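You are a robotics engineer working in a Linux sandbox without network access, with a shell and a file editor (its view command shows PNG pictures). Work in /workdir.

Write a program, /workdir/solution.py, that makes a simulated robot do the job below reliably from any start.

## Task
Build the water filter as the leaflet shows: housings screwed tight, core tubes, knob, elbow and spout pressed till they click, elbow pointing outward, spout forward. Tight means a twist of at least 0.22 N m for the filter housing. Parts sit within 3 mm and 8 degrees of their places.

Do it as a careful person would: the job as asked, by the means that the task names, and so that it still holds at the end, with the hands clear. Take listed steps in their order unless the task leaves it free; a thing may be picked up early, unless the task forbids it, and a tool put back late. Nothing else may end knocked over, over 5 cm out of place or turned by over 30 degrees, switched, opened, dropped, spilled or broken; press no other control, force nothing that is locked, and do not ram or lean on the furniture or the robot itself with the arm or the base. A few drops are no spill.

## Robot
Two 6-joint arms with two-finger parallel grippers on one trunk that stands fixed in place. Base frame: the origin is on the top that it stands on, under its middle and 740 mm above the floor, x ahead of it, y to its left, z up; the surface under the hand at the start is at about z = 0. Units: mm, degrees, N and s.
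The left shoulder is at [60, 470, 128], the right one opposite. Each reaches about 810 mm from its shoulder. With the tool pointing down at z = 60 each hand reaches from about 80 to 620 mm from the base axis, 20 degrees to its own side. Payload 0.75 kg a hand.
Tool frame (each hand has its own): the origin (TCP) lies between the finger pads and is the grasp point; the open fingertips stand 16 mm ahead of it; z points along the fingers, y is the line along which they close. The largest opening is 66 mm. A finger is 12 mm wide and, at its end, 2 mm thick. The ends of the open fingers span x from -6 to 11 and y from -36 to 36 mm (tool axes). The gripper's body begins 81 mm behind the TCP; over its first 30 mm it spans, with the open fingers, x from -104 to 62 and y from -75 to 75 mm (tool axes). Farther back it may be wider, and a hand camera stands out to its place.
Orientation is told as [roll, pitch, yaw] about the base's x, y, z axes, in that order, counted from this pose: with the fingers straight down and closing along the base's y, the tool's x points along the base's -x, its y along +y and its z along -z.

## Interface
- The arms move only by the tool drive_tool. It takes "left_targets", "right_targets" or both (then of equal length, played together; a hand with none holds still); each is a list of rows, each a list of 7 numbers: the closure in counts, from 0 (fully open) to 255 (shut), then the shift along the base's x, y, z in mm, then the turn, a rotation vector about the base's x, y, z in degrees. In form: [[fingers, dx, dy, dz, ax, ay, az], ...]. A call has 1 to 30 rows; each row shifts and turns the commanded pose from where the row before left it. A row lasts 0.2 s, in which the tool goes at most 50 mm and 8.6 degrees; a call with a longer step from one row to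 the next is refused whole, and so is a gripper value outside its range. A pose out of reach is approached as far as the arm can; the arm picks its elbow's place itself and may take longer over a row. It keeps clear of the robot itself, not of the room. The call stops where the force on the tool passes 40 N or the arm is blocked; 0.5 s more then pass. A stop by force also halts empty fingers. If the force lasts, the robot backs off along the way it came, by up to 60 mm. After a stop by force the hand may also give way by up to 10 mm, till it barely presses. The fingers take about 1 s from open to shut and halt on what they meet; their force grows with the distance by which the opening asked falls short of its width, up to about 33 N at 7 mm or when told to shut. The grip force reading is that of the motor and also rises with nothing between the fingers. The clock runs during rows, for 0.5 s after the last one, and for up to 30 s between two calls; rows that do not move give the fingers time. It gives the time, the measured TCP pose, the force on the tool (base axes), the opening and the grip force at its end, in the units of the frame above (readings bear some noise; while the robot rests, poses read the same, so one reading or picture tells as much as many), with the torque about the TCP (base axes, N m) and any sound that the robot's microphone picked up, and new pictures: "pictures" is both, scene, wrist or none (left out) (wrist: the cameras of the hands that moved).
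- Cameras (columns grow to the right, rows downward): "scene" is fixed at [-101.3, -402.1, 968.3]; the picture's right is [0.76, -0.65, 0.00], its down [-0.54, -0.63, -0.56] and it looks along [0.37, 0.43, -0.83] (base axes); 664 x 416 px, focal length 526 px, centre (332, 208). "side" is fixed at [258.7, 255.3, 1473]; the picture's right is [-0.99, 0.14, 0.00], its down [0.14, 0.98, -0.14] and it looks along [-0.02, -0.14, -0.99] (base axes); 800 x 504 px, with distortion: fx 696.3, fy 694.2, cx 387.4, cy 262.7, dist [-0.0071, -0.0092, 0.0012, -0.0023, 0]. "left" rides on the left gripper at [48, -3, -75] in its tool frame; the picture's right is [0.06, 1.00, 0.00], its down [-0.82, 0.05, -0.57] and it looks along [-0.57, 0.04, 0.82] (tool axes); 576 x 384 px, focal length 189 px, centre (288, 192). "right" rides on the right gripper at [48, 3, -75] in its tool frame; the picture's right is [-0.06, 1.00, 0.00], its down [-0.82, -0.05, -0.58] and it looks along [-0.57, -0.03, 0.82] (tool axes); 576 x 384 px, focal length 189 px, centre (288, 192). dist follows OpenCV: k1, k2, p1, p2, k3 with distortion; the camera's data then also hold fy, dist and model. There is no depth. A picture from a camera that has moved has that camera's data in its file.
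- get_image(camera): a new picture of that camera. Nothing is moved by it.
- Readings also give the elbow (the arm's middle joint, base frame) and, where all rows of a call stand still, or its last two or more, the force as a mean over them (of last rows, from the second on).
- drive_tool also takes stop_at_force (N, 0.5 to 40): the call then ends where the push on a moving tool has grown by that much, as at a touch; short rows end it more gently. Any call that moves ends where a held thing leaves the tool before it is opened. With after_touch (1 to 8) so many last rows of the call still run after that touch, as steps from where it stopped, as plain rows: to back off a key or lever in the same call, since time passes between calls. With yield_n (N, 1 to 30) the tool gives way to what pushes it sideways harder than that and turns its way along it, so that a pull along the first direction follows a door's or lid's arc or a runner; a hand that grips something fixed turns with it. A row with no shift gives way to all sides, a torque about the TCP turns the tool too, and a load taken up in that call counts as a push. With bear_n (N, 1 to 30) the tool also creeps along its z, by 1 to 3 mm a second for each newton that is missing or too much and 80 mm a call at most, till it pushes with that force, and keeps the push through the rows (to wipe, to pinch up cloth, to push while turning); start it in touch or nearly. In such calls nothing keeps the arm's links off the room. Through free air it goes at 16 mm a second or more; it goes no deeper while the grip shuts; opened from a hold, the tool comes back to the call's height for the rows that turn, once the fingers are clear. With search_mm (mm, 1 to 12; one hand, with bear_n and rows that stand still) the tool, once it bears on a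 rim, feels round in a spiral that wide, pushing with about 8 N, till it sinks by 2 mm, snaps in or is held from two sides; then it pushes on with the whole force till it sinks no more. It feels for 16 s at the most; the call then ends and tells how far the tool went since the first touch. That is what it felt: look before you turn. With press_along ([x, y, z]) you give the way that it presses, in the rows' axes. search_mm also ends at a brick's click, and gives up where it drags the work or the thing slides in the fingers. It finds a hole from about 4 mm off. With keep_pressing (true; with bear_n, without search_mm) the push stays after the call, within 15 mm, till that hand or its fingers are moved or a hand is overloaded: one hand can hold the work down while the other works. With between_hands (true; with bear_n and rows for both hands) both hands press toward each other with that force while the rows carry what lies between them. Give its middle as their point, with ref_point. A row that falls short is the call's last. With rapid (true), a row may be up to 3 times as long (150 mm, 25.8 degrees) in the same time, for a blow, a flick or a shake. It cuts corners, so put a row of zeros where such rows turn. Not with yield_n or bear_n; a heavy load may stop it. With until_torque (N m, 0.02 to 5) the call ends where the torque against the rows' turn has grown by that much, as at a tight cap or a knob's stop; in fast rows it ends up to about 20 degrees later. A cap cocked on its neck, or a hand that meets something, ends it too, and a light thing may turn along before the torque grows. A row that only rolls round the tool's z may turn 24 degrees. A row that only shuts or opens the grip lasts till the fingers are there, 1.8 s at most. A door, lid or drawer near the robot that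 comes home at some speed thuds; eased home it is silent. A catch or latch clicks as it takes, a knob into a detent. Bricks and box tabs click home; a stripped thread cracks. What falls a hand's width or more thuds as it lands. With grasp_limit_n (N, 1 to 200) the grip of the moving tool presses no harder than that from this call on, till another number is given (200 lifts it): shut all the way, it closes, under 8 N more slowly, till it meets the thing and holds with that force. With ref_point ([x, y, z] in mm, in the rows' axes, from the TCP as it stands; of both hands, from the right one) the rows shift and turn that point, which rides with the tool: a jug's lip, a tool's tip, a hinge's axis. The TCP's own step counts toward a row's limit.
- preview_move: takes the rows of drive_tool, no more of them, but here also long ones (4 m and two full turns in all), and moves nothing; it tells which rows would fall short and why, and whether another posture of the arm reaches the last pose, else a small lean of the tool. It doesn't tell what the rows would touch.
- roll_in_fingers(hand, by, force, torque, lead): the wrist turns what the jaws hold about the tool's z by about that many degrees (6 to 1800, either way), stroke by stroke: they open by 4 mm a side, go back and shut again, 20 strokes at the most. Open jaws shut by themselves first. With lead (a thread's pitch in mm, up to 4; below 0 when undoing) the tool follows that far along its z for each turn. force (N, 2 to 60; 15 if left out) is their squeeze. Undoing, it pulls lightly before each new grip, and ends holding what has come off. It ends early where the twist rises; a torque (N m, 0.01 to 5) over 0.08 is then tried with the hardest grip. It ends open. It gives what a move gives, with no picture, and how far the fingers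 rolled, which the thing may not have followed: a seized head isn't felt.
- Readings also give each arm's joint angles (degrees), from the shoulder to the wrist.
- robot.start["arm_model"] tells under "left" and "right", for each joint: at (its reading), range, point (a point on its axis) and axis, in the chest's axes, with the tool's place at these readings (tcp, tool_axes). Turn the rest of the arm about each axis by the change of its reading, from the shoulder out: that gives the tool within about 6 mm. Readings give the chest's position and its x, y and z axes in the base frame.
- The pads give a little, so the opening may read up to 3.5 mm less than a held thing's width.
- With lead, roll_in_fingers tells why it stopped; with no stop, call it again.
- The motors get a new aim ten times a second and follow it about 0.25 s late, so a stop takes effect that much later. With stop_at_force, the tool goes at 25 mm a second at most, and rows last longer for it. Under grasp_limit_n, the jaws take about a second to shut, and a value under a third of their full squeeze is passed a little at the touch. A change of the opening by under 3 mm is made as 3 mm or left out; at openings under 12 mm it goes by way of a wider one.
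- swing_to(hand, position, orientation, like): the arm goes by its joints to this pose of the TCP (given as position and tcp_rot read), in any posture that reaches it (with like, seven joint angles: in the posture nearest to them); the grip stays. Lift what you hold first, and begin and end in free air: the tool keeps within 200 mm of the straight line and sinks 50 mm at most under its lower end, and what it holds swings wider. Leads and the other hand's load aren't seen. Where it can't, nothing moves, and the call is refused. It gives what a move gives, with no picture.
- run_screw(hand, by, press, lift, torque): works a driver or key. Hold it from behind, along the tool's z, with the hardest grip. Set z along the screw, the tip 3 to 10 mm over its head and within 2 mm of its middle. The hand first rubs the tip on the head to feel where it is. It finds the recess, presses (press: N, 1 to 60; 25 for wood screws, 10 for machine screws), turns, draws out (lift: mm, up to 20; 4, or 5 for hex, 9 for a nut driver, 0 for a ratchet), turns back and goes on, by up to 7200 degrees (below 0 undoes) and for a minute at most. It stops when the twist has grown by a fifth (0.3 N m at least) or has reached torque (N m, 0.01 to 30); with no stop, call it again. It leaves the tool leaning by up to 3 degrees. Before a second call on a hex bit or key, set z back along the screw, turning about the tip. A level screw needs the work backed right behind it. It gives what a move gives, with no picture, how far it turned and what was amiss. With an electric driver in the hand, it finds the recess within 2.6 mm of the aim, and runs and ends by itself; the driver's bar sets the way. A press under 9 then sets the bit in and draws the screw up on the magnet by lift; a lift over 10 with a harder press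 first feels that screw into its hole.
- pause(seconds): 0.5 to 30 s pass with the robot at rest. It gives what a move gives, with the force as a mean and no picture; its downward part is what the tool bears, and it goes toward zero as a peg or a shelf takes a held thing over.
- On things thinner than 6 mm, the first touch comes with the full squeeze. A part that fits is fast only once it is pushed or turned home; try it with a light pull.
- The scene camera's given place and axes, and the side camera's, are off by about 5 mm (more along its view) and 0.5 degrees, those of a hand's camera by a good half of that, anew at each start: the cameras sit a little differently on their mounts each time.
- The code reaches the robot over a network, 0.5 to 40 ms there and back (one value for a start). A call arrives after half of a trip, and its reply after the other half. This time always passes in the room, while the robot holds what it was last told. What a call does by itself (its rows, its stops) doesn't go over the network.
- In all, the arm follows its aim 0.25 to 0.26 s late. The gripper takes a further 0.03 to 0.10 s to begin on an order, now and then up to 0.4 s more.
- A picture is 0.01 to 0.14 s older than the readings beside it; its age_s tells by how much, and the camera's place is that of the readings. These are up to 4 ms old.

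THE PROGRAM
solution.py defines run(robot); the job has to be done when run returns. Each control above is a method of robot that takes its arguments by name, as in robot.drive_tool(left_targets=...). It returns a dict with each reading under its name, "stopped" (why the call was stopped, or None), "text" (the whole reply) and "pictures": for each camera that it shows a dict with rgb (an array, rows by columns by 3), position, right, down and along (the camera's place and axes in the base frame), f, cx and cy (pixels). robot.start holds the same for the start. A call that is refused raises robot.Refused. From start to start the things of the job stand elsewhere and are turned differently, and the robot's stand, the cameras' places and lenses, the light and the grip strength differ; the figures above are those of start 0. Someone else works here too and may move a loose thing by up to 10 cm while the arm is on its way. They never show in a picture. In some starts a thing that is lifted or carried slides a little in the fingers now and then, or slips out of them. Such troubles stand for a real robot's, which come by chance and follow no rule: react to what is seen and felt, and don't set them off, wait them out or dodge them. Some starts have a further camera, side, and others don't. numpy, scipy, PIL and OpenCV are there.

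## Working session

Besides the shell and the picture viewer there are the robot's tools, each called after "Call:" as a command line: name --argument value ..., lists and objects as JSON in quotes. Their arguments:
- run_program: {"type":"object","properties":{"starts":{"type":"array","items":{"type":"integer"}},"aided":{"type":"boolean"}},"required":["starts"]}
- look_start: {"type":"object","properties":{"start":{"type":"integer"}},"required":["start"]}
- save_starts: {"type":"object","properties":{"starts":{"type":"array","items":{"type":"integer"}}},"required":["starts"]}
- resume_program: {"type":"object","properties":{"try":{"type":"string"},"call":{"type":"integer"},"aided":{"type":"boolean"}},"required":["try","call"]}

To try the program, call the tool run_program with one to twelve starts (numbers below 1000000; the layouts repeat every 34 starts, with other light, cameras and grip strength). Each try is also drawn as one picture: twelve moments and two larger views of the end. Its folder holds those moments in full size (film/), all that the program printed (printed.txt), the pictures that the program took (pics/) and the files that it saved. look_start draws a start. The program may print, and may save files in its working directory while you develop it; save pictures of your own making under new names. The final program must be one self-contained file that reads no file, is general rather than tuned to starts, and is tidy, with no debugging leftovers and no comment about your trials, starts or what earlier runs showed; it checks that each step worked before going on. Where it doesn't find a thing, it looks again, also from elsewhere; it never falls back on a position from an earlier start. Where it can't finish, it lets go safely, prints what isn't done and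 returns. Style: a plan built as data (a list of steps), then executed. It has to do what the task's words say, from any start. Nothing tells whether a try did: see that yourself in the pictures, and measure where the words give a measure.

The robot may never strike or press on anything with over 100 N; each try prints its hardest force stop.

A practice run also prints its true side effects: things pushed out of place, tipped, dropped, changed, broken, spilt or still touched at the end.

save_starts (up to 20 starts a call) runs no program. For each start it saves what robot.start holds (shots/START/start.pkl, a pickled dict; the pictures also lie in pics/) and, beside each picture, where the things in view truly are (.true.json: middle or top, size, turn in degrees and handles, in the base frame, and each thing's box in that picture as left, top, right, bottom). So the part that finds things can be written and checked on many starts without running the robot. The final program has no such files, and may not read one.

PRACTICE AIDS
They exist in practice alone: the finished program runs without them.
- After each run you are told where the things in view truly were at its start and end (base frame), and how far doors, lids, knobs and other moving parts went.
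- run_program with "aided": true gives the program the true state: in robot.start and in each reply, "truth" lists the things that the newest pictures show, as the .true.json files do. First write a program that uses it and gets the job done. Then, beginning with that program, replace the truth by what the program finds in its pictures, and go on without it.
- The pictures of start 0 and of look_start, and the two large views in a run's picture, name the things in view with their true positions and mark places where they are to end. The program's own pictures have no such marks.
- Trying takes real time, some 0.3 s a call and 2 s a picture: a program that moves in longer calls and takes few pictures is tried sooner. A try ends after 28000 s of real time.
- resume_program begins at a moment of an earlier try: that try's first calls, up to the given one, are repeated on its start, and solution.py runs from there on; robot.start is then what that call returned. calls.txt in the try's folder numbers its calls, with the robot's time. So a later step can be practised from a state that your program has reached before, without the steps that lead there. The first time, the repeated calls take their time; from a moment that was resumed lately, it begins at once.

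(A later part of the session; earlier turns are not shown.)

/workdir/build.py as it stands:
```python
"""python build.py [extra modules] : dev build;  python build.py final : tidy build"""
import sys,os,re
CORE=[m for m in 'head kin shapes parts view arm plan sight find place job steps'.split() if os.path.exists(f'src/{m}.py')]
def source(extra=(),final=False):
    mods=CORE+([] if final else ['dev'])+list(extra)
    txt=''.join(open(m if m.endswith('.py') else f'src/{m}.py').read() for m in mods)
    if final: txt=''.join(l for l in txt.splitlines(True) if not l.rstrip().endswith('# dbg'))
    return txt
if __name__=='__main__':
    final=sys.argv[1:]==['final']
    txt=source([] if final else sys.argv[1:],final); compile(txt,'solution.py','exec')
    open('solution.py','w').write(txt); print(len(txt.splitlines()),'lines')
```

```bash
cd /workdir && python build.py final && cp solution.py v/final.py && sed -n 1,700p solution.py
```

```text
2509 lines
"""Builds the water filter with two arms, guided by the hand cameras."""
import copy
import itertools
from contextlib import suppress
from dataclasses import dataclass, field

import cv2
import numpy as np
from scipy.spatial.transform import Rotation

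# ---------------------------------------------------------------- geometry (mm and degrees)

HANDS = ("left", "right")
EX, EY, EZ = np.eye(3)
TOOL_DOWN = np.diag([-1.0, 1.0, -1.0])


def unit(v):
    v = np.asarray(v, float)
    return v / max(np.linalg.norm(v), 1e-12)


def rot(vector):
    """Rotation matrix of a rotation vector in radians."""
    x, y, z = vector
    angle = np.sqrt(x * x + y * y + z * z)
    if angle < 1e-12:
        return np.eye(3)
    k = np.array([[0, -z, y], [z, 0, -x], [-y, x, 0]]) / angle
    return np.eye(3) + np.sin(angle) * k + (1 - np.cos(angle)) * (k @ k)


def turn(axis, degrees):
    return rot(unit(axis) * np.radians(degrees))


def rotvec(matrix):
    return Rotation.from_matrix(matrix).as_rotvec()


def pose(R=np.eye(3), p=(0, 0, 0)):
    T = np.eye(4)
    T[:3, :3], T[:3, 3] = R, p
    return T


def at(x, y, z=0.0):
    return pose(p=(x, y, z))


def spun(degrees):
    return pose(turn(EZ, degrees))


def inv(T):
    return pose(T[:3, :3].T, -T[:3, :3].T @ T[:3, 3])


def apply(T, points):
    return np.asarray(points, float) @ T[:3, :3].T + T[:3, 3]


def wrap(degrees):
    return (degrees + 180.0) % 360.0 - 180.0


def angle(a, b):
    return np.degrees(np.arccos(np.clip(unit(a) @ unit(b), -1, 1)))


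def heading(v):
    return np.degrees(np.arctan2(v[1], v[0]))


def nudged(T, x, about=(0, 0, 0)):
    """T shifted by x[:3] and turned by x[3:] (base axes) about one of its own points."""
    R, point = rot(np.radians(x[3:])), apply(T, about)
    return pose(R @ T[:3, :3], R @ (T[:3, 3] - point) + point + x[:3])


def difference(A, B, about=(0, 0, 0)):
    """The nudge that takes B to A."""
    return np.r_[apply(A, about) - apply(B, about), np.degrees(rotvec(A[:3, :3] @ B[:3, :3].T))]


def hand_pose(p, azimuth=0.0, tilt=0.0, spin=0.0):
    """A tool pose: fingers down, then leant by tilt so that they point toward the azimuth."""
    return pose(turn(EZ, azimuth) @ turn(EY, -tilt) @ TOOL_DOWN @ turn(EZ, spin), p)


class Kinematics:
    """Closed-form model of one arm. Joint angles are in degrees, with the right arm's signs."""

    def __init__(self, start, hand):
        model = start["arm_model"][hand]
        points = np.array(model["point"], float)
        self.sign = np.array([1, 1, 1, 1, 1, 1.0]) if hand == "right" else np.array([-1, 1, 1, -1, 1, -1.0])
        self.shoulder = points[1] + np.round(start["chest position"])
        self.upper = np.linalg.norm(points[3] - points[1])
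        self.fore = np.linalg.norm(points[5] - points[3])
        self.hand = np.linalg.norm(np.array(model["tcp"]) - points[5])
        up, angles = points[3] - points[1], model["at"]
        self.crank = np.degrees(np.arctan2(up @ turn(EZ, angles[0] * self.sign[0]) @ EX, up[2])) - angles[1]
        self.limits = np.sort(np.delete(np.array(model["range"], float), 2, 0) * self.sign[:, None], axis=1)

    def chain(self, q):
        """Tool pose, and a point on each joint's axis with that axis."""
        yaw = turn(EZ, q[0])
        elbow = self.shoulder + yaw @ turn(EY, q[1] + self.crank) @ EZ * self.upper
        fore = yaw @ turn(EY, q[1] + q[2]) @ turn(EZ, q[3])
        wrist = elbow + fore[:, 2] * self.fore
        R = fore @ turn(EY, q[4]) @ turn(EZ, q[5])
        points = np.array([self.shoulder, self.shoulder, elbow, wrist, wrist, wrist])
        axes = np.array([EZ, yaw[:, 1], yaw[:, 1], fore[:, 2], fore[:, 1], R[:, 2]])
        return pose(R, wrist + R[:, 2] * self.hand), points, axes

    def elbow(self, q):
        """Where the elbow is, for each of many joint poses."""
        yaw, lean = np.radians(q[:, 0]), np.radians(q[:, 1] + self.crank)
        return self.shoulder + self.upper * np.c_[np.sin(lean) * np.cos(yaw), np.sin(lean) * np.sin(yaw), np.cos(lean)]

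    def forward(self, q):
        return self.chain(q)[0]

    def jacobian(self, q):
        """Tool motion (mm and radians) for each radian of each joint."""
        T, points, axes = self.chain(q)
        return np.vstack([np.cross(axes, T[:3, 3] - points).T, axes.T])

    def inverse(self, T):
        """Elbow-up joint angles for one or many tool poses; beyond the arm's length, those of a straight arm."""
        R = T[..., :3, :3]
        d = T[..., :3, 3] - R[..., 2] * self.hand - self.shoulder
        c = np.clip((np.sum(d * d, -1) - self.upper ** 2 - self.fore ** 2) / (2 * self.upper * self.fore), -1, 1)
        bend, yaw = np.arccos(c), np.arctan2(d[..., 1], d[..., 0])
        lean = np.arctan2(np.hypot(d[..., 0], d[..., 1]), d[..., 2])
        lean = lean - np.arctan2(self.fore * np.sin(bend), self.upper + self.fore * c)
        pitch = lean + bend
        z = np.stack([np.sin(pitch) * np.cos(yaw), np.sin(pitch) * np.sin(yaw), np.cos(pitch)], -1)
        y = np.stack([-np.sin(yaw), np.cos(yaw), 0 * yaw], -1)
        W = np.stack([np.cross(y, z), y, z], -2) @ R
        q = np.stack([yaw, lean, bend, np.arctan2(W[..., 1, 2], W[..., 0, 2]), np.arccos(np.clip(W[..., 2, 2], -1, 1)),
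                      np.arctan2(W[..., 2, 1], -W[..., 2, 0])], -1)
        return np.degrees(q) + self.crank * np.array([0, -1, 1, 0, 0, 0])


# ---------------------------------------------------------------- solids and bodies

class Tube:
    """A cylinder along its frame's z, hollow if bore > 0. Colours are relative to the table's.
    Pictures are searched for its edges if it has edges, and for more than its outline if it has creases."""

    def __init__(self, radius, z0, z1, colour, bore=0.0, frame=np.eye(4), inside=None, side=None, edges=True, creases=True):
        self.radius, self.z0, self.z1, self.bore, self.frame = radius, z0, z1, bore, frame
        self.edges, self.creases = edges, creases
        self.colour = np.array(colour, float)
        self.side = self.colour if side is None else np.array(side, float)
        self.inside = 0.3 * self.colour if inside is None else np.array(inside, float)
        self.centre = apply(frame, (0, 0, (z0 + z1) / 2))
        self.reach = np.hypot(radius, (z1 - z0) / 2)
        self.back = inv(frame)

    def cast(self, o, d):
        """Distance, colour and normal where each ray first meets the solid."""
        n = len(d)
        best, colour, normal = np.full(n, np.inf), np.zeros((n, 3)), np.zeros((n, 3))
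        a = d[:, 0] ** 2 + d[:, 1] ** 2 + 1e-12
        b = o[0] * d[:, 0] + o[1] * d[:, 1]
        for r, way, tint in ((self.radius, -1, self.side), (self.bore, 1, self.inside)):
            if r > 0:
                root = b * b - a * (o[0] ** 2 + o[1] ** 2 - r * r)
                t = (-b + way * np.sqrt(np.maximum(root, 0))) / a
                z = o[2] + t * d[:, 2]
                hit = (root > 0) & (t > 0) & (z >= self.z0) & (z <= self.z1) & (t < best)
                best[hit], colour[hit] = t[hit], tint
                normal[hit, :2] = -way * (o[:2] + t[hit, None] * d[hit, :2]) / r
        if not self.z0 <= o[2] <= self.z1:
            z, up = (self.z1, 1) if o[2] > self.z1 else (self.z0, -1)
            t = (z - o[2]) / np.where(np.abs(d[:, 2]) < 1e-9, 1e-9, d[:, 2])
            r = np.hypot(o[0] + t * d[:, 0], o[1] + t * d[:, 1])
            hit = (t > 0) & (r <= self.radius) & (r >= self.bore) & (t < best)
            best[hit], colour[hit], normal[hit] = t[hit], self.colour, (0, 0, up)
        return best, colour, normal

    def outline(self, eye, step):
        """Points on the solid's possible edges as seen from eye, with the edges' directions."""
        points, ways = [], []
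        for r in (self.radius, self.bore):
            if r > 0:
                a = np.linspace(0, 2 * np.pi, int(np.clip(2 * np.pi * r / step, 10, 90)), endpoint=False)
                for z in (self.z0, self.z1):
                    points.append(np.c_[r * np.cos(a), r * np.sin(a), np.full(len(a), z)])
                    ways.append(np.c_[-np.sin(a), np.cos(a), 0 * a])
        far, count = np.hypot(eye[0], eye[1]), int(np.clip((self.z1 - self.z0) / step, 0, 50))
        if far > self.radius and count:
            z = self.z0 + (np.arange(count) + 0.5) / count * (self.z1 - self.z0)
            for way in (-1, 1):
                a = np.arctan2(eye[1], eye[0]) + way * np.arccos(self.radius / far)
                points.append(np.c_[np.full(count, self.radius * np.cos(a)), np.full(count, self.radius * np.sin(a)), z])
                ways.append(np.tile(EZ, (count, 1)))
        return np.vstack(points), np.vstack(ways)

    def gap(self, p):
        """Distance of points from the solid; below zero inside. Only a thin ring counts as hollow."""
        r = np.hypot(p[:, 0], p[:, 1])
        across = np.maximum(r - self.radius, self.bore - r) if self.bore > 4 * (self.z1 - self.z0) else r - self.radius
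        out = np.c_[across, np.maximum(self.z0 - p[:, 2], p[:, 2] - self.z1)]
        return np.linalg.norm(np.maximum(out, 0), axis=1) + np.minimum(out.max(1), 0)


class Box:
    """A block between two corners of its frame."""

    def __init__(self, low, high, colour, frame=np.eye(4), edges=True):
        self.low, self.high, self.colour = np.array(low, float), np.array(high, float), np.array(colour, float)
        self.frame, self.back, self.edges, self.creases = frame, inv(frame), edges, True
        self.centre = apply(frame, (self.low + self.high) / 2)
        self.reach = np.linalg.norm(self.high - self.low) / 2

    def cast(self, o, d):
        d = np.where(np.abs(d) < 1e-9, 1e-9, d)
        a, b = (self.low - o) / d, (self.high - o) / d
        near = np.minimum(a, b)
        t, face = near.max(1), near.argmax(1)
        t = np.where((t > 0) & (t <= np.maximum(a, b).min(1)), t, np.inf)
        return t, np.tile(self.colour, (len(d), 1)), -np.eye(3)[face] * np.sign(d)

    def outline(self, eye, step):
        points, ways = [], []
        for axis in range(3):
            count = int(min((self.high[axis] - self.low[axis]) / step, 60))
            for first in (self.low, self.high):
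                for second in (self.low, self.high):
                    p = np.tile(first, (count, 1))
                    p[:, axis - 1] = second[axis - 1]
                    p[:, axis] = np.linspace(self.low[axis], self.high[axis], 2 * count + 1)[1::2]
                    points.append(p)
                    ways.append(np.tile(np.eye(3)[axis], (count, 1)))
        return np.vstack(points), np.vstack(ways)

    def gap(self, p):
        out = np.maximum(self.low - p, p - self.high)
        return np.linalg.norm(np.maximum(out, 0), axis=1) + np.minimum(out.max(1), 0)


def rod(a, b, radius, colour):
    """A solid cylinder from a to b, whose ends are joined to something."""
    z = unit(np.subtract(b, a))
    x = unit(np.cross(EY if abs(z[1]) < 0.9 else EX, z))
    return Tube(radius, 0, np.linalg.norm(np.subtract(b, a)), colour, frame=pose(np.c_[x, np.cross(z, x), z], a), creases=False)


class Body:
    """A rigid thing made of solids, with its pose T in the robot's base frame."""

    def __init__(self, name, solids, T=None):
        self.name, self.solids, self.T = name, solids, T
        ends = np.array([s.centre + way * s.reach for s in solids for way in (-1, 1)])
        self.centre = (ends.min(0) + ends.max(0)) / 2
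        self.reach = max(np.linalg.norm(s.centre - self.centre) + s.reach for s in solids)

    @property
    def middle(self):
        return apply(self.T, self.centre)

    def moved(self, T):
        other = copy.copy(self)
        other.T = T
        return other

    def outline(self, eye, step):
        """Edge points and directions in the body's frame, and the solid that each belongs to."""
        eye = apply(inv(self.T), eye)
        points, ways, owner = [], [], []
        for index, solid in enumerate(self.solids):
            if solid.edges:
                near = apply(solid.back, eye)
                p, w = solid.outline(near, step * max(np.linalg.norm(eye - solid.centre), 40))
                points.append(apply(solid.frame, p))
                ways.append(w @ solid.frame[:3, :3].T)
                owner.append(np.full(len(p), index))
        return np.vstack(points), np.vstack(ways), np.concatenate(owner)

    def gap(self, points, within=1e4):
        """Distance of points from the body; it is exact only where it is less than within."""
        local, least = apply(inv(self.T), points), np.full(len(points), 1e4)
        for solid in self.solids:
            away = local - solid.centre
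            near = np.flatnonzero(np.einsum("ij,ij->i", away, away) < (solid.reach + within) ** 2)
            if len(near):
                least[near] = np.minimum(least[near], solid.gap(apply(solid.back, local[near])))
        return least


def cast(bodies, eye, rays):
    """Distance, shaded colour and index of the body that each ray meets first; -1 is the table."""
    depth = np.where(rays[:, 2] < -1e-3, eye[2] / np.maximum(-rays[:, 2], 1e-3), 1e5)
    colour, who = np.ones((len(rays), 3)), np.full(len(rays), -1)

    def grazing(centre, reach, among):
        to = centre - eye
        along = rays[among] @ to
        return among[(to @ to - along ** 2 < reach ** 2) & (along > -reach)]

    for index, body in enumerate(bodies):
        near = grazing(body.middle, body.reach, np.arange(len(rays)))
        for solid in body.solids if len(near) else ():
            some = grazing(apply(body.T, solid.centre), solid.reach, near)
            if len(some):
                F = body.T @ solid.frame
                t, tint, normal = solid.cast((eye - F[:3, 3]) @ F[:3, :3], rays[some] @ F[:3, :3])
                hit = np.isfinite(t) & ((t < depth[some]) | (who[some] < 0))
                some = some[hit]
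                depth[some], who[some] = t[hit], index
                colour[some] = tint[hit] * (0.64 + 0.36 * np.clip(normal[hit] @ F[2, :3], -0.4, 1))[:, None]
    return depth, colour, who


# ---------------------------------------------------------------- the filter's parts

WHITE, GREY, BLACK, CHROME = (1.44, 1.4, 1.36), (0.84, 0.84, 0.87), (0.3, 0.3, 0.32), (0.7, 0.7, 0.72)
BLUE, GREEN, RED, YELLOW = (0.32, 0.55, 1.05), (0.45, 0.9, 0.57), (1.15, 0.39, 0.36), (1.3, 1.02, 0.34)
ORANGE, WOOD, GLASS = (1.28, 0.58, 0.32), (1.05, 0.8, 0.55), (0.7, 0.81, 0.88)

BASE_TOP, BOSS_TOP, PORT_TOP, PIN_TOP, TUBE_TOP = 29.0, 44.9, 58.0, 39.5, 137.0
BOSSES = {"sediment": (-85.0, 18.3), "carbon": (0.0, 18.3), "mineral": (85.0, 18.3)}
INLET, OUTLET, PIN = (-142.8, 18.3), (142.8, 18.3), (-142.6, -37.7)
RACK_TOP, RACK_PEG = 8.0, (45.0, 105.0)
RACK_RINGS = [(-42.4, y, 16.0) for y in (-95.0, 0.0, 95.0)]
RACK_TUBES = [(45.0, y, RACK_TOP) for y in (-110.0, -55.0, 0.0)]
RACK_PLACES = {"ring": RACK_RINGS, "tube": RACK_TUBES, "spout": [(*RACK_PEG, RACK_TOP)]}


def is_shiny(solid):
    return np.array_equal(solid.colour, CHROME)


def base_solids():
    solids = [Box((-163.6, -61.4, 3), (163.6, 61.4, BASE_TOP), WHITE)]
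< truncated lines 341-428 >
...=True)


def thumb(height, opening, tilts=STEEP[:7]):
    return Grip(height + THUMB_GAP, opening, 0, tilts)


KINDS = {kind.name: kind for kind in [
    Kind("ring", [Tube(29, 0, 5, ORANGE, 23.8)], [UPRIGHT],
         [Grip(3.7, 6, 2, STEEP[:7], aside=aside) for aside in (26.4, -26.4)], thumb(5, 52, STEEP[:5])),
    Kind("tube", [Tube(4.9, 0, 108, GREY)], [lying(108, 5)],
         [Grip(66, 10, 16, (0, 10, 20, 30)), across(70, 10, 3, 3)], thumb(108, 0), stands=False),
    *[Kind(name + " cartridge", cartridge_solids(colour), [UPRIGHT, lying(70, 18.5)],
           [Grip(55, 37, 14, STEEP), across(45, 37, 10, 3)], thumb(70, 24))
      for name, colour in (("white", WHITE), ("black", BLACK), ("green", GREEN))],
    Kind("disc", [Tube(21, 0, 3.6, BLUE, 5.4), Tube(11, 3.6, 16, BLUE, 5.4)], [UPRIGHT],
         [Grip(11, 22, 5, STEEP), Grip(12, 22, 4, STEEP, 0.5)], thumb(3.6, 30)),
    Kind("housing", [Tube(28.5, 0, 15, WHITE, 24), Tube(26, 15, 106.5, GLASS), Tube(28.2, 106.5, 114.5, WHITE)],
         [lying(114.5, 28.5), UPRIGHT],
         [Grip(110, 57, 14, (0, 10, -10, 20, 30)), Grip(110, 57, 14, (-20, -30), 1.5),
          across(72, 56, 12, 1), across(92, 56, 12, 1), across(52, 56, 12, 3, ACROSS[4:]), across(32, 56, 12, 5, ACROSS[4:]),
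          across(42, 56, 12, 8, (120, -120, 135, -135))], lid=114.5),
    *[Kind(name, [Tube(radius, 0, 16, colour, creases=False)], [UPRIGHT, lying(16, 8)],
           [Grip(12.5, 16, 4, STEEP), across(12.5, 16, 3, 3)], thumb(16, 0, STEEP[:3]))
      for name, radius, colour in (("strainer", 7.5, YELLOW), ("valve", 7.85, RED))],
    Kind("knob", [Tube(12.95, 0, 15.4, BLACK, creases=False)], [UPRIGHT],
         [Grip(9.5, 26, 6, STEEP), Grip(11, 26, 4.5, STEEP, 0.5)], thumb(15.4, 0)),
    Kind("elbow", [Tube(17.7, 0, 12.1, WHITE), Tube(11, 12.1, 25.2, WHITE), rod((0, 0, 19.6), (33.8, 0, 19.6), 3.8, WHITE)],
         [UPRIGHT], [Grip(8, 35, 5, STEEP), Grip(9, 35, 3.5, STEEP, 0.5)], thumb(25.2, 0), round=False),
    Kind("spout", spout_solids(), [spout_lying(1), spout_lying(-1), UPRIGHT],
         [Grip(11, 34, 6, (30, 40, 50)), Grip(33, 9.5, 8, (30, 40, 50), 2.5), Grip(85, 9.5, 16, STEEP[:9], 6),
          *[across(height, 9.5, 8, 2, (45, 60, 75, 90)) for height in (40, 55, 70)],
          *[across(height, 9.5, 8, 5, (-75, -90)) for height in (45, 65)]],
         thumb(18, 22, (30, 40)), round=False, tall=True, guards=[rod((44, y, 92), (44, y, 112), 17, CHROME) for y in (-12, 12)]),
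]}


class Part(Body):
    def __init__(self, kind, T=None):
        super().__init__(kind.name, kind.solids, T)
        self.kind, self.seat, self.misses = kind, None, 0


# ---------------------------------------------------------------- pictures and edge fitting

def camera_pose(picture):
    axes = np.array([picture["right"], picture["down"], picture["along"]], float).T
    return pose(Rotation.from_matrix(axes).as_matrix(), picture["position"])


class View:
    """A picture without distortion, scaled so that the table is (1, 1, 1), with its camera's pose T."""

    def __init__(self, picture, T=None, white=(1.0, 1.0, 1.0)):
        self.f, self.middle = float(picture["f"]), np.array([picture["cx"], picture["cy"]], float) - 0.5
        self.T = camera_pose(picture) if T is None else T
        rgb = np.ascontiguousarray(picture["rgb"])
        if picture.get("dist") is not None:
            lens = np.array([[self.f, 0, self.middle[0]], [0, picture.get("fy", self.f), self.middle[1]], [0, 0, 1]])
            square = lens.copy()
            square[1, 1] = self.f
            rgb = cv2.undistort(rgb, lens, np.array(picture["dist"], float), None, square)
        self.white = np.array(white, np.float32)
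        self.image = cv2.GaussianBlur(rgb.astype(np.float32), (0, 0), 0.6) / self.white
        self.usable = np.zeros(rgb.shape[:2], np.uint8)
        self.usable[2:-2, 2:-2] = 1

    @property
    def eye(self):
        return self.T[:3, 3]

    def balance(self, white):
        self.image, self.white = self.image * (self.white / white).astype(np.float32), np.array(white, np.float32)

    def blurred(self, pixels):
        other = copy.copy(self)
        other.image = cv2.GaussianBlur(self.image, (0, 0), pixels)
        return other

    def textured(self):
        """The picture with a fourth channel, which is 1 where it is smooth and 0.7 where it is not."""
        grey = self.image.mean(-1)
        broad = cv2.GaussianBlur(grey, (0, 0), 2.5)
        detail = np.abs(cv2.GaussianBlur(grey, (0, 0), 0.7) - broad) / np.maximum(broad, 0.5)
        return np.dstack([self.image, 1 - np.minimum(6 * cv2.GaussianBlur(detail, (0, 0), 1.5), 0.3)])

    def pixels(self, local):
        return self.middle + self.f * local[..., :2] / np.maximum(local[..., 2:], 1.0)

    def project(self, points):
        return self.pixels((np.asarray(points, float) - self.eye) @ self.T[:3, :3])

    def rays(self, pixels):
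        d = np.c_[(pixels - self.middle) / self.f, np.ones(len(pixels))] @ self.T[:3, :3].T
        return d / np.linalg.norm(d, axis=1, keepdims=True)

    def on_plane(self, pixels, z):
        d = self.rays(np.atleast_2d(np.asarray(pixels, float)))
        return self.eye + d * ((z - self.eye[2]) / np.minimum(d[:, 2:], -1e-3))

    def sees(self, pixels):
        h, w = self.usable.shape
        u, v = np.rint(np.clip(pixels[..., 0], 0, w - 1)), np.rint(np.clip(pixels[..., 1], 0, h - 1))
        return self.usable[v.astype(int), u.astype(int)] > 0

    def colours(self, pixels):
        flat = np.clip(pixels.reshape(-1, 2), -5, 5000).astype(np.float32)
        grid = np.zeros((-(-max(len(flat), 1) // 1024) * 1024, 2), np.float32)
        grid[:len(flat)] = flat
        out = cv2.remap(self.image, grid.reshape(-1, 1024, 2), None, cv2.INTER_LINEAR, borderMode=cv2.BORDER_REPLICATE)
        return out.reshape(-1, 3)[:len(flat)].reshape(*pixels.shape[:-1], 3)


def peaks(profiles, shifts, preference=1.0):
    """Place and height of the best peak of each column; the rows are half a pixel apart."""
    inner = profiles[1:-1]
    worth = np.minimum(inner, 2.0) * ((inner >= profiles[:-2]) & (inner > profiles[2:])) * preference
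    row, column = worth.argmax(0) + 1, np.arange(profiles.shape[1])
    a, b, c = (profiles[row + k, column] for k in (-1, 0, 1))
    return shifts[row] + 0.25 * np.clip((a - c) / np.minimum(a - 2 * b + c, -1e-6), -1, 1), b * (worth.max(0) > 0)


class Edges:
    """The edges of one body that a view should show, with the change of colour expected across each."""

    def __init__(self, view, body, others=(), spacing=2.5, stride=1.0):
        self.view, self.body, self.stride = view, body, stride
        points, ways, owner = body.outline(view.eye, spacing / view.f)
        world = apply(body.T, points)
        pixels = view.project(world)
        along = view.project(world + 0.2 * ways @ body.T[:3, :3].T) - pixels
        keep = view.sees(pixels) & ((world - view.eye) @ view.T[:3, 2] > 15) & (np.abs(along).sum(1) > 1e-4)
        points, owner, world, pixels, along = points[keep], owner[keep], world[keep], pixels[keep], along[keep]
        normal = np.c_[-along[:, 1], along[:, 0]] / np.linalg.norm(along, axis=1, keepdims=True)
        n, scene = len(points), [body, *others]
        offsets = np.array([-0.1, 0.1, -1.3, 1.3])[:, None, None]
        depth, colour, who = cast(scene, view.eye, view.rays((pixels + offsets * normal).reshape(-1, 2)))
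        depth, colour, who = depth.reshape(4, n), np.minimum(colour, 255 / view.white).reshape(4, n, 3), who.reshape(4, n)
        far = np.linalg.norm(world - view.eye, axis=1)
        radius = np.array([getattr(s, "radius", 0.0) for s in body.solids])[owner]
        slack = 1.0 + 0.004 * far + 1.3 * np.sqrt(0.2 * radius * far / view.f)
        mine = ((np.abs(depth[:2] - far) < slack) & (who[:2] == 0)).any(0) & (depth[:2].min(0) > far - slack)
        fine, change = colour[1] - colour[0], colour[3] - colour[2]
        size = np.linalg.norm(change, axis=1)
        plain = (size > 0.17) & (np.sum(fine * change, axis=1) > 0.4 * size ** 2)
        rim = (who[0] != who[1]) | (np.abs(depth[0] - depth[1]) > 2 * slack + 2)
        shiny, creases = np.array([(is_shiny(solid), solid.creases) for solid in body.solids])[owner].T
        vague = shiny | (rim & (size < 0.4) & (np.ptp(change, axis=1) < 0.12) & (colour[2].min(1) > 0.6))
        size[vague], change[vague] = 0.25, 0.25 / np.sqrt(3)
        normal[vague & (depth[1] < depth[0])] *= -1
        busy = np.isin(who, [index for index, other in enumerate(scene) if other.name == "leaflet" and index]).any(0)
        keep = mine & (vague | plain) & (rim | creases) & ~(shiny & busy)
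        self.points, self.normal, self.owner, self.size = points[keep], normal[keep], owner[keep], size[keep]
        self.change, self.unknown = change[keep] / size[keep, None], vague[keep]
        self.found, self.weight = pixels[keep], np.zeros(keep.sum())

    def __len__(self):
        return len(self.points)

    def strength(self, pixels):
        """How well the picture shows the expected step at these pixels (edges on the last axis but one)."""
        beyond = self.view.colours(pixels + self.stride * self.normal)
        step = beyond - self.view.colours(pixels - self.stride * self.normal)
        signed = np.sum(step * self.change, axis=-1)
        signed -= 0.5 * np.linalg.norm(step - signed[..., None] * self.change, axis=-1)
        if self.unknown.any():
            some = self.unknown
            outside = pixels[..., some, None, :] + self.normal[some, None] * (self.stride + np.array([[1.2], [2.6]]))
            rough = np.linalg.norm(self.view.colours(outside) - beyond[..., some, None, :], axis=-1).max(-1)
            signed[..., some] = np.linalg.norm(step[..., some, :], axis=-1) - 0.02 - rough
        return signed / (0.1 + 0.3 * self.size) * self.view.sees(pixels)

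    def support(self, poses):
        """Share of the edges that the picture shows, for each of several poses of the body."""
        if not len(self):
            return np.zeros(len(poses))
        poses = inv(self.view.T) @ np.asarray(poses)
        local = self.points @ poses[:, :3, :3].transpose(0, 2, 1) + poses[:, None, :3, 3]
        return np.clip(self.strength(self.view.pixels(local)), -0.3, 1).mean(1)

    def match(self, T, width):
        """Look across each edge for its place in the picture, with the body at T."""
        if not len(self):
            return
        pixels = self.view.project(apply(T, self.points))
        shifts = np.arange(-width - 0.5, width + 0.75, 0.5)
        profile = self.strength(pixels + shifts[:, None, None] * self.normal)
        shift, height = peaks(profile, shifts, np.exp(-0.5 * (shifts[1:-1, None] / width) ** 2))
        self.found, self.weight = pixels + shift[:, None] * self.normal, np.clip((height - 0.15) / 0.6, 0, 1)

    def misses(self, T, camera=None):
        """Pixel distance of each matched edge from the model's, with the body at T."""
        relative = inv(self.view.T if camera is None else camera) @ T
        return np.sum((self.view.pixels(apply(relative, self.points)) - self.found) * self.normal, axis=1)

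    def agreement(self, T, slack):
        return float(np.sum(np.minimum(2 * self.weight, 1) * (np.abs(self.misses(T)) < slack)))


def solve(misses, weights, x, prior, scale, rounds=3):
    """Robust Gauss-Newton: make misses(x) small, with x known to within prior of zero."""
    x, known = np.array(x, float), np.diag(1.0 / np.asarray(prior, float) ** 2)
    steps = np.diag(np.minimum(np.asarray(prior, float), 1.0) * 1e-3)
    r = misses(x)
    J = np.array([(misses(x + s) - r) / s.sum() for s in steps]).T
    for _ in range(rounds):
        w = weights / (1 + (r / scale) ** 2) ** 2
        information = (J.T * w) @ J + known
        change = -np.linalg.solve(information, J.T @ (w * r) + known @ x)
        x, r = x + change, r + J @ change
    return x, information


def fit(views, body, others, prior, begin=None, widths=(4, 2.5, 1.5, 1.5), place=None, slack=1.0):
    """Refine a body's pose on the edges in the views. Returns the pose, and the count of edges that agree and in all."""
    place = place or (lambda x: nudged(body.T, x, body.centre))
    x = np.zeros(len(prior)) if begin is None else begin
    for turn_index, width in enumerate(widths):
        if turn_index != len(widths) - 1:
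            sets = [e for e in (Edges(v, body.moved(place(x)), others) for v in views) if len(e)]
        if not sets:
            return body.T, 0.0, 0
        for edges in sets:
            edges.match(place(x), width)
        x, _ = solve(lambda y: np.concatenate([e.misses(place(y)) for e in sets]),
                     np.concatenate([e.weight for e in sets]), x, prior, 0.6 * width, 4)
    return place(x), sum(e.agreement(place(x), slack) for e in sets), sum(len(e) for e in sets)


# ---------------------------------------------------------------- the arms

PAD_X, FINGERTIP, FULL_OPENING, TOUCH, MOST_DRIFT = 3.0, 16.0, 66.0, 6.0, 2.6
STIFFNESS = np.array([90.0, 165.0, 180.0, 22.0, 55.0, 12.0])
JITTER = np.array([0.08, 0.1, 0.1, 0.12, 0.12, 0.12])
LOWEST, HIGHEST = np.array([-170, -98, 24, -110, 12, -166]), np.array([170, 66, 170, 110, 121, 166])


class Interrupted(Exception):
    """The robot ended a move early."""


def hand_spheres(opening):
    """Spheres (x, y, z, radius) in the tool frame that cover the fingers and then the hand."""
    finger = []
    for z in (15.0, 10.0, 3.0, -6.0, -18.0, -33.0, -50.0, -68.0):
        back = min(FINGERTIP - z, 66) / 66
        radius = 1.0 + 4.0 * back
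        for x in np.linspace(-0.5 - 21 * back, 7.4 + 12 * back, 3):
            finger += [(x, opening / 2 + y, z, radius) for y in (radius + 5 * back ** 2, 1 + 25 * back)]
    finger = np.array(finger)
    bar = [(x, y, -92, 23) for x in (-8, 8) for y in (-60, -40, -20, 0, 20, 40, 60)]
    rest = [(54, 0, -83, 25), (-92, 0, -120, 36), (-55, 0, -125, 22), (0, 0, -130, 42), (0, 0, -165, 42), (0, 0, -200, 45)]
    return np.vstack([finger, finger * (1, -1, 1, 1), bar, rest])


def reading(reply, hand):
    return pose(Rotation.from_euler("xyz", reply[hand + "_tcp_rot"], degrees=True).as_matrix() @ TOOL_DOWN,
                reply[hand + "_position"])


class Arm:
    """Moves one soft arm to true poses: it allows for the joints' offsets, sag and friction, and learns the latter."""

    def __init__(self, robot, hand):
        self.robot, self.hand, self.reply = robot, hand, robot.start
        self.kin = Kinematics(robot.start, hand)
        self.side = np.sign(self.kin.shoulder[1])
        self.offset, self.learnt = np.zeros(6), {1: np.zeros(6), -1: np.zeros(6)}
        self.aim = reading(robot.start, hand)
        self.mount = inv(self.aim) @ camera_pose(robot.start["pictures"][hand])
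        self.closure, self.heard, self.shunned = 0.0, "", []
        self.part, self.grip, self.pinch, self.carried, self.sureness = None, None, None, None, 0.0

    @property
```

View /workdir/v/a.png

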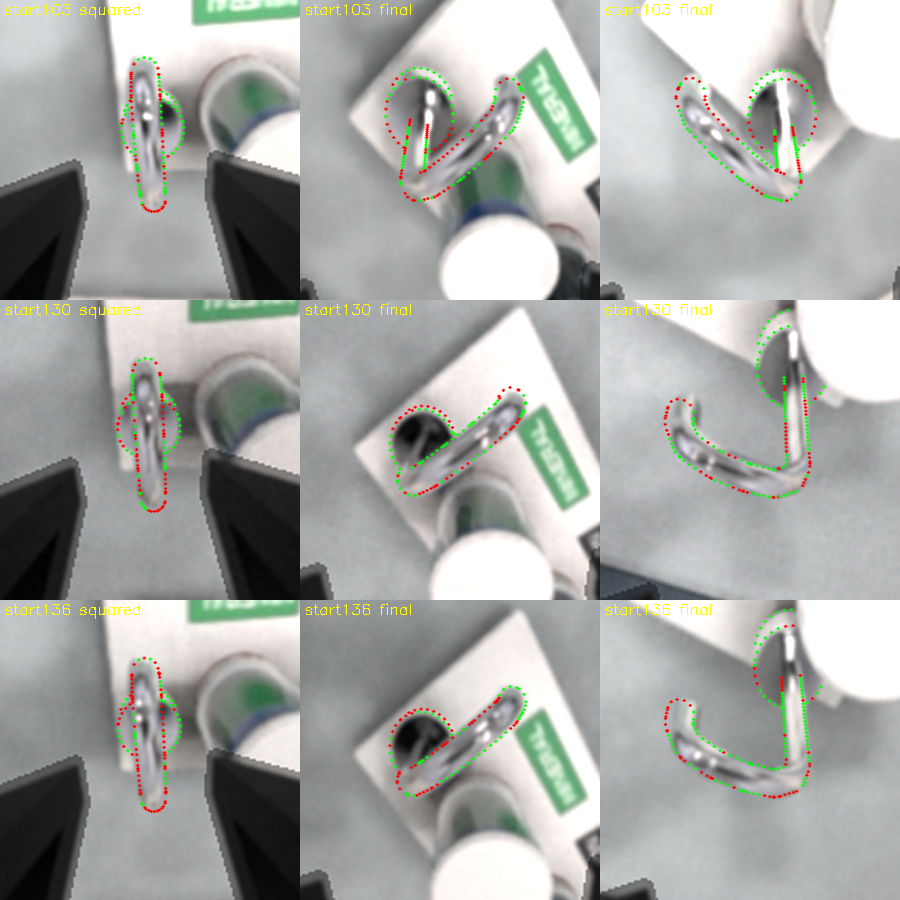

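```bash
cd /workdir && cat src/job.py | sed -n 1,360p
```

```text
# ---------------------------------------------------------------- handling the parts

TAKE_RISE, SLACK = 45.0, 2.0
FINGERTIPS = np.array([PAD_X, 0, FINGERTIP])


@dataclass
class Step:
    """One part to fit. Heights are those of its lower end: where it meets its place, how far it goes freely
    while it is held, where it ends, and what it has to pass over on the way."""
    what: str
    kind: str
    place: tuple
    rim: float
    free: float
    seat: float
    fasten: str = "lay"
    pointing: float = 0.0
    over: float = 0.0

    @property
    def top(self):
        """The height above which the part is carried to its place."""
        return max(self.rim, self.over)

    @property
    def inside(self):
        """Below this height the part has surely gone in; after a very short way that can't be felt."""
        way = self.rim - self.free
        return self.rim - min(way / 2, 3) if way > 3.2 else np.inf

    def pose(self, height):
        return at(*self.place, height) @ spun(self.pointing)


class Handler(Workplace):
    """Takes parts up, follows them in the fingers and puts them down."""

    def __init__(self, robot):
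        super().__init__(robot)
        self.last_seen = []
        for kind in KINDS.values():
            kind.grasps = Grasps(kind, kind.grips)

    def loose(self, name):
        return [part for part in self.parts if part.name == name and part.seat is None]

    def lose(self, part, point):
        """Note that a part has to be looked for, beginning near a point."""
        self.parts.remove(part)
        self.last_seen.append((part.kind, np.array(point)))

    def look_for(self, kind):
        """Find a loose part of a kind if none is known, and how it is turned. Returns whether one is at hand."""
        if not self.loose(kind.name) and not self.search_table(kind):
            self.doubted = []
            raise Failure(f"no {kind.name} is to be seen")
        for part in self.loose(kind.name):
            if kind.tall and part.T[2, 2] > 0.9:
                T = self.see_turn(part)
                if T is None:
                    self.lose(part, part.T[:3, 3])
                else:
                    part.T = T
        return bool(self.loose(kind.name))

    def free_spots(self, part, radius, count):
        """Some places with room to put a part down, by turns near where it is and where both arms reach."""
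        points = np.array([(x, y, 8.0) for x in range(135, 481, 15) for y in range(-345, 481, 15)])
        room = np.min([body.gap(points, radius + 60) for body in self.standing([part])], axis=0) - radius
        anchors, spots = [(2 * part.middle + self.base.T[:3, 3]) / 3, (250, 0, 0)], []
        while len(spots) < count and room.max() > 14:
            worth = np.where(room > 14, np.minimum(room, 50) - 0.2 * np.linalg.norm(points - anchors[len(spots) % 2], axis=1), -np.inf)
            spots.append(at(*points[worth.argmax(), :2]))
            room[np.linalg.norm(points - points[worth.argmax()], axis=1) < 50] = 0
        return spots

    def costs_at(self, part, T):
        """For each arm, the cost of each grasp of a part that rests at a pose."""
        return np.array([grasp_costs(arm, part.kind, T, approach_opening, TAKE_RISE, self.standing([part])) for arm in self.arms])

    def standing_stopovers(self, part):
        """Poses in which a part could be stood on the table, each with the costs of its grasps there."""
        for spot in self.free_spots(part, part.solids[0].radius, 14) if part.kind.stands else ():
            costs = self.costs_at(part, at(0, 0, 1) @ spot)
            for turns in range(1 if part.kind.round else len(TURNS)):
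                yield spot @ TURNS[turns], np.roll(costs, -turns, 2)

    def lying_stopovers(self, part):
        """The same for a part that is laid down as it lay, but elsewhere and turned; or on its side, if it stood on its head."""
        middle = part.middle
        rest = at(-middle[0], -middle[1], -self.level(middle)) @ part.T if part.T[2, 2] > -0.9 else part.kind.rests[0]
        for spot in self.free_spots(part, 0.85 * part.reach, 4) if part.T[2, 2] < 0.9 else ():
            for turning in TURNS[::2]:
                yield spot @ turning @ rest, self.costs_at(part, spot @ turning @ rest)

    def permitted(self, arm, tool):
        """Whether the robot lets a hand come to a pose, with some room to spare; near the shoulder it is asked."""
        if shoulder_room(arm, tool) > 25:
            return True
        self.park([other for other in self.arms if other is not arm])
        nearer = at(*4 * unit(arm.kin.shoulder[:2] - tool[:2, 3])) @ tool
        return arm.reaches(route(arm, at(0, 0, TAKE_RISE) @ nearer, self.obstacles(arm)) + [arm.kin.inverse(nearer)])

    def choose(self, step):
        """The easiest way to get a part of the step's kind to its place, or at least a stage nearer to it."""
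        kind, parts = KINDS[step.kind], self.loose(step.kind)
        parts = [part for part in parts if self.level(part.middle) == BASE_TOP] or parts
        target, rise = self.base.T @ step.pose(step.free + 1.5), step.top - step.free + 12
        leave = np.array([grasp_costs(arm, kind, target, release_opening, rise, self.standing(), step.fasten == "click") for arm in self.arms])
        leave += np.array([[10.0 * grip.lying] for grip, _ in kind.grasps.classes])
        ways = [Ways(self.arms, part, self.costs_at(part, part.T), leave) for part in parts]
        for enough, stopovers in ((5, self.standing_stopovers), (13, self.lying_stopovers)):
            if min(way.best().cost for way in ways) > enough:
                for way in ways:
                    way.widen(stopovers(way.part))
        while True:
            way = min(ways, key=lambda option: option.best().cost)
            best = way.best()
            if not np.isfinite(best.cost):
                for part in parts:
                    self.lose(part, part.middle)
                raise Failure(f"there is no way to bring the {step.kind} to its place")
            if self.permitted(best.arm, best.part.T @ kind.grasps.tools[best.grasp]):
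                break
            way.bar(best)
        trace("choose", step.what, best.arm.hand, best.cost, kind.grasps.classes[best.grasp[0]][0].height, kind.grasps.classes[best.grasp[0]][1], int(best.grasp[1]), best.part.T[:3, 3], None if best.stopover is None else best.stopover[:3, 2:].T.ravel())  # dbg
        return best

    def confirm(self, view, part, reach):
        """A loose part's pose as a close view shows it, or None if it is not there."""
        keep("confirm", self, view.arm, part=self.parts.index(part), reach=reach)  # dbg
        kind, others, upright = part.kind, self.things([part]), part.T[2, 2] > 0.99
        leans = all(angle(part.T[2, :3], rest[2, :3]) > 4 for rest in kind.rests) and (abs(part.T[2, 2]) > 0.07 or not kind.round)
        turns = not upright or not kind.round and not kind.tall
        if any(np.linalg.norm(part.T[:3, 3] - T[:3, 3]) < 6 for T in self.racked(kind)) and kind.name != "ring":
            reach = min(reach, 6)
        shifts = np.linspace(-reach, reach, 2 * int(reach / 1.3) + 1)
        swept = sweep([view], part, others, spread(part.T, shifts, shifts, (-8, -4, 0, 4, 8) if turns else (0,)))
        prior = (3, 3, 1.5, 2, 2, 6) if leans else (3, 3, 1.0, 0.3, 0.3, 6 if turns else 0.02)

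        def tested(guess, doubt=0.0):
            score, T = examine([view], part.moved(guess), others, prior, (4, 2.5, 1.5, 1.5))
            return score - doubt, T

        tried = [tested(part.T), tested(swept)]
        if upright and turns and reach > 3:
            tried += [tested(swept @ spun(yaw), 0.04) for yaw in range(20, 360, 20)]
        score, T = max(tried, key=lambda option: option[0])
        if 0.15 < score < 0.5:
            tried += [tested(at(*unit(view.eye - apply(T, part.centre)) * way) @ T, 0.1) for way in (-5, 5)]
            score, T = max(tried, key=lambda option: option[0])
        trace("confirm", part.name, score, difference(T, part.T, part.centre), np.sort([s for s, _ in tried])[::-1][:3], "leans" * bool(leans))  # dbg
        if score < 0.32:
            return None
        part.T = nudged(part.T, difference(T, part.T, part.centre) * (1, 1, 0, leans, leans, 1), part.centre)
        return T

    def holds(self, arm):
        return -4 < arm.width - arm.grip.width < 2

    def take(self, transfer):
        """Pick a part up; false if a close look shows that it has to be taken in another way, or if it eludes the hand time and again."""
        arm, part, kind = transfer.arm, transfer.part, transfer.part.kind
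        grip, tool = kind.grasps.classes[transfer.grasp[0]][0], kind.grasps.tools[transfer.grasp]
        planned = part.T @ tool
        if part.misses > 3:
            self.doubted.append(part)
            self.lose(part, part.middle)
            return False
        part.misses += 1
        arm.shunned.append(planned)
        arm.open_to(approach_opening(grip))
        self.go(arm, backed_off(planned, part, FAR - 1), picture=True)
        view = self.view(arm.hand, arm.reply)
        seen = self.confirm(view, part, 14)
        if seen is None:
            before = part.T
            if self.level(part.middle) == RACK_TOP:
                self.find_again(arm, self.rack)
            if np.linalg.norm(difference(part.T, before)[:3]) < 5:
                self.lose(part, part.middle)
            return False
        if kind.lid and seen[2, 2] > 0.9 and stands_open(view, part.moved(seen)):
            part.T = part.T @ upturned(kind.lid)
        change = difference(part.T @ tool, planned)
        if np.linalg.norm(change[:3]) > 6 or np.linalg.norm(change[3:]) > 10:
            arm.shunned.pop()
            return False
        part.misses += 1
        above = backed_off(seen @ tool, part.moved(seen), 5)
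        arm.follow(arm.line(above) + arm.line(seen @ tool, 10, above), picture=True)
        closer = self.confirm(self.view(arm.hand, arm.reply), part, 3)
        seen = seen if closer is None else closer
        if arm.settle(seen @ tool, across=1.3, height=1.2, lean=1.5, tries=5) > 5:
            raise Failure(f"something keeps the fingers from the {part.name}")
        if arm.borne > 2 * TOUCH:
            arm.relax()
        arm.fingers(0)
        trace("gripped", arm.width, arm.reply[arm.hand + "_gripper_force"], difference(seen @ tool, arm.T))  # dbg
        arm.part, arm.grip, arm.carried, arm.heard = part, grip, inv(arm.T) @ seen, ""
        arm.pinch = apply(tool, FINGERTIPS - grip.depth * EZ)
        if not self.holds(arm):
            self.let_go(arm)
            self.lose(part, part.middle)
            raise Failure(f"the fingers missed the {part.name}")
        part.misses, axis = 0, arm.carried[:3, 2]
        arm.carried = nudged(arm.carried, np.r_[0, -apply(arm.carried, arm.pinch)[1], 0, np.degrees(np.cross(axis, axis * (1, 0, 1)))], arm.pinch)
        arm.follow(arm.line(at(0, 0, 35) @ arm.T, 10), picture=True, free=False)
        arm.shunned.pop()
        self.see_held(arm, self.view(arm.hand, arm.reply))
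        return True

    def see_held(self, arm, view, pressed=False):
        """Measure how a part sits in the fingers, where it may have slid or swung, all the more if it was pressed.
        Returns whether it has."""
        keep("held", self, arm)  # dbg
        part, pivot, others = arm.part, arm.pinch, self.things()
        if not self.holds(arm):
            raise Failure(f"the {part.name} has slipped from the fingers")
        spin = 0.02 if part.kind.tall or part.kind.round and not arm.grip.aside else 4.0

        def fitted(carried, prior):
            axes = np.c_[np.cross(EY, carried[:3, 2]), EY, carried[:3, 2]]
            T, agreed, count = fit([view], part.moved(arm.T @ carried), others, prior, widths=(5, 3, 2, 1.5, 1.5),
                                   place=lambda x: arm.T @ nudged(carried, np.r_[x[:3], axes @ x[3:]], pivot))
            return agreed / (count + 20), inv(arm.T) @ T, count

        firm = fitted(arm.carried, np.array([1.5, 0.7, 0.8, 2.0 if arm.grip.aside else 0.4, 0.6, spin]))
        way_out = FINGERTIP + 1 - apply(arm.carried, pivot)[2]
        slides = [arm.T @ nudged(arm.carried, np.array([x, 0, z, 0, swing, 0]), pivot)
                  for x in np.arange(-7.5, 8, 1.5) for z in np.arange(-9, np.clip(way_out, 1, 10), 1.5) for swing in range(-24, 25, 3)]
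        guess = inv(arm.T) @ sweep([view], part.moved(arm.T @ firm[1]), others, np.array(slides))
        slid = fitted(guess, np.array([2.5, 0.7, 2.5, 3.0 if arm.grip.aside else 0.7, 4.0, spin]))
        doubt = 0.03 if pressed else 0.09 + 4.5 / (firm[2] + 20) + 0.003 * angle(slid[1][:3, 2], firm[1][:3, 2])
        trace("held", part.name, arm.width, "SLID" * bool(slid[0] > firm[0] + doubt), firm[0], difference(firm[1], arm.carried, pivot), slid[0], difference(slid[1], arm.carried, pivot))  # dbg
        arm.sureness, arm.carried, _ = slid if slid[0] > firm[0] + doubt else firm
        return slid[0] > firm[0] + doubt

    def best_turn(self, arm, target, rise):
        """The turn about its own axis with which a held part is most easily left at a pose, or None if it can't be."""
        turns = TURNS if arm.part.kind.round else TURNS[:1]
        costs = pose_costs(arm, target @ turns @ inv(arm.carried), release_opening(arm.grip), rise, self.standing(), SLACK, presses=True)
        return turns[costs.argmin()] if np.isfinite(costs.min()) else None

    def check_reach(self, arm, tool):
        """Make sure that a hand can still get to a pose, now that it is known how its part sits."""
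        if np.isinf(pose_costs(arm, tool[None], arm.width, 0, self.standing(), 2 * SLACK)[0]):
            raise Failure(f"the {arm.part.name} sits badly in the fingers")

    def finger_room(self, arm, rest):
        """How far above a resting pose the held part has to stay, to keep the fingertips off the table."""
        tips = hand_spheres(arm.width)[:12]
        return max(0.0, 1.5 - np.min(apply(rest @ inv(arm.carried), tips[:, :3])[:, 2] - tips[:, 3]))

    def put_down(self, arm, rest):
        """Put the held part on the table, in a pose in which it rests."""
        part, turning = arm.part, self.best_turn(arm, at(0, 0, 3 + self.finger_room(arm, rest)) @ rest, TAKE_RISE)
        if turning is None:
            raise Failure(f"the {part.name} sits badly in the fingers")
        rest = rest @ turning
        arm.shunned.append(rest @ inv(arm.carried))
        self.go(arm, at(0, 0, 20 + self.finger_room(arm, rest)) @ rest @ inv(arm.carried), picture=True)
        self.see_held(arm, self.view(arm.hand, arm.reply))
        level = at(0, 0, self.finger_room(arm, rest)) @ rest @ inv(arm.carried)
        self.check_reach(arm, level)
        arm.follow(arm.line(at(0, 0, 2) @ level, 6), free=False)
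        arm.sink(at(0, 0, -5) @ level, apply(arm.carried, (0, 0, 0) if rest[2, 2] > 0.9 else part.centre))
        trace("stood", difference(arm.T @ arm.carried, rest))  # dbg
        arm.shunned.pop()
        self.let_go(arm)
        part.T = at(*difference(part.T, rest)[:2]) @ rest
        if not (part.kind.tall and rest[2, 2] > 0.9) and self.confirm(self.view(arm.hand, arm.reply), part, 8) is None:
            self.lose(part, part.T[:3, 3])

    def put_aside(self, arm):
        """Put the held part on whatever free spot suits the hand best; askew, if it can't be put as it rests."""
        part, options = arm.part, []
        part.T = arm.T @ arm.carried
        askew = [part.T] + [hand_pose((0, 0, 0), 0, tilt) @ arm.carried for tilt in (0, -30, 30)]
        rests = [(5 * (rest[2, 2] < 0.9), rest) for rest in part.kind.rests]
        rests += [(30 + 2 * apply(T, part.centre)[2] - 2 * lowest(part, T), at(*-apply(T, part.centre)[:2], -lowest(part, T)) @ T) for T in askew]
        for price, rest in rests:
            rolls = TURNS if part.kind.round and price == 5 else TURNS[:1]
            for spot, roll in itertools.product(self.free_spots(part, 0.85 * part.reach if price else part.solids[0].radius, 6), rolls):
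                tools = at(0, 0, 3 + self.finger_room(arm, rest @ roll)) @ spot @ TURNS @ rest @ roll @ inv(arm.carried)
                costs = pose_costs(arm, tools, release_opening(arm.grip), TAKE_RISE, self.standing())
                options.append((costs.min() + price, price, spot @ TURNS[costs.argmin()] @ rest @ roll))
        if not options:
            raise Failure(f"there is no room to put the {part.name} down")
        _, price, rest = min(options, key=lambda option: option[0])
        self.put_down(arm, rest)
        if price > 5 and part in self.parts:
            self.lose(part, apply(rest, part.centre))

    def let_go(self, arm):
        """Open the fingers and draw them off, with a picture of what they leave."""
        arm.relax()
        q, T, part, arm.part = arm.q, arm.T, arm.part, None
        part.T = T @ arm.carried
        arm.fingers(release_opening(arm.grip))
        trace("opened", difference(arm.T, T)[:3])  # dbg
        arm.follow(arm.line(backed_off(T, part, 22), 12, T), picture=True, start=q)


# ---------------------------------------------------------------- fitting the parts

TRIES, INWARD = 7, 0.4
BEND, BEND_AHEAD = Grip(117, 9.0, 9, STEEP[:9]), 30.0
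SCREW_GRIP, STROKE, RUN_DOWN, NEARLY_DOWN, LATE_TURN, MOST_TURN = 148.0, 240.0, 1020.0, 1060.0, 1400.0, 2900.0
TIGHT, MOST_TWIST = 0.45, 0.8
DABS = [(1.6, bearing) for bearing in (90, -90, 0, 180)] + [(2.8, bearing) for bearing in (90, -90, 30, 210, 150, -30)]
CHECK_LOOKS = [(0, -25, 200, -12), (60, 20, 200, -5), (-60, 20, 200, -5)]


class Job(Handler):
    """Fits the parts to the base, and checks each."""

    def __init__(self, robot):
        super().__init__(robot)
        self.fitted, self.fast, self.spans = {}, set(), []

    def see_base(self, view):
        """The base's pose as an arm's camera shows it from where that arm is."""
        arm = view.arm
        held = [arm.part.moved(arm.T @ arm.carried)] if arm.part else []
        others, guess = self.things([self.base]) + held, self.base
        for wide in (False, True):
            if wide:
                shifts = np.arange(-20, 21, 2.0)
                guess = guess.moved(sweep([view], guess, others, spread(guess.T, shifts, shifts, np.arange(-8, 8.1, 1.0))))
            T, agreed, count = fit([view], guess, others, (4, 4, 2, 0.5, 0.5, 1.5), widths=(7, 4, 2.5, 1.5, 1.5))
            trace("base", int(agreed), count, difference(T, self.base.T))  # dbg
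            if count < 30:
                return self.base.T
            if agreed > (0.4 if wide and np.linalg.norm(difference(T, self.base.T)[:3]) < 5 else 0.55) * count:
                self.move(self.base, at(*T[:2, 3]) @ spun(heading(T[:3, 0])))
                return T
        self.find_again(arm, self.base)
        raise Failure("the base was not where it had been")

    def look_and_align(self, arm, step, pressed=False):
        """From the hand's last picture: the tool pose that has the held part upright over its place, at height 0.
        A tube's tip blends with the socket behind it, so only a plain slide of a tube counts."""
        view, known = self.view(arm.hand, arm.reply), arm.carried
        if not self.see_held(arm, view, pressed) and step.kind == "tube" and not pressed and not arm.grip.lying:
            arm.carried = known
        seen, held = self.see_base(view), arm.T @ arm.carried
        facing = heading(held[:3, 0]) if arm.part.kind.round else heading(seen[:3, 0]) + step.pointing
        place = at(*apply(seen, (*step.place, step.rim)) - step.rim * EZ) @ spun(facing)
        return place @ at(*-INWARD * unit(arm.pinch * (1, 1, 0)) * bool(arm.grip.aside)) @ inv(arm.carried)

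    def fitting_turn(self, arm, step):
        return self.best_turn(arm, self.base.T @ step.pose(step.free + 3), step.top - step.free + 10)

    def enter(self, arm, step, level):
        """Lower the held part onto or into its place, feeling for it if need be: by rubbing, or by dabbing round it
        with a tube, which easily swings in the fingers. Returns the tool pose for height 0 with which it went in."""
```

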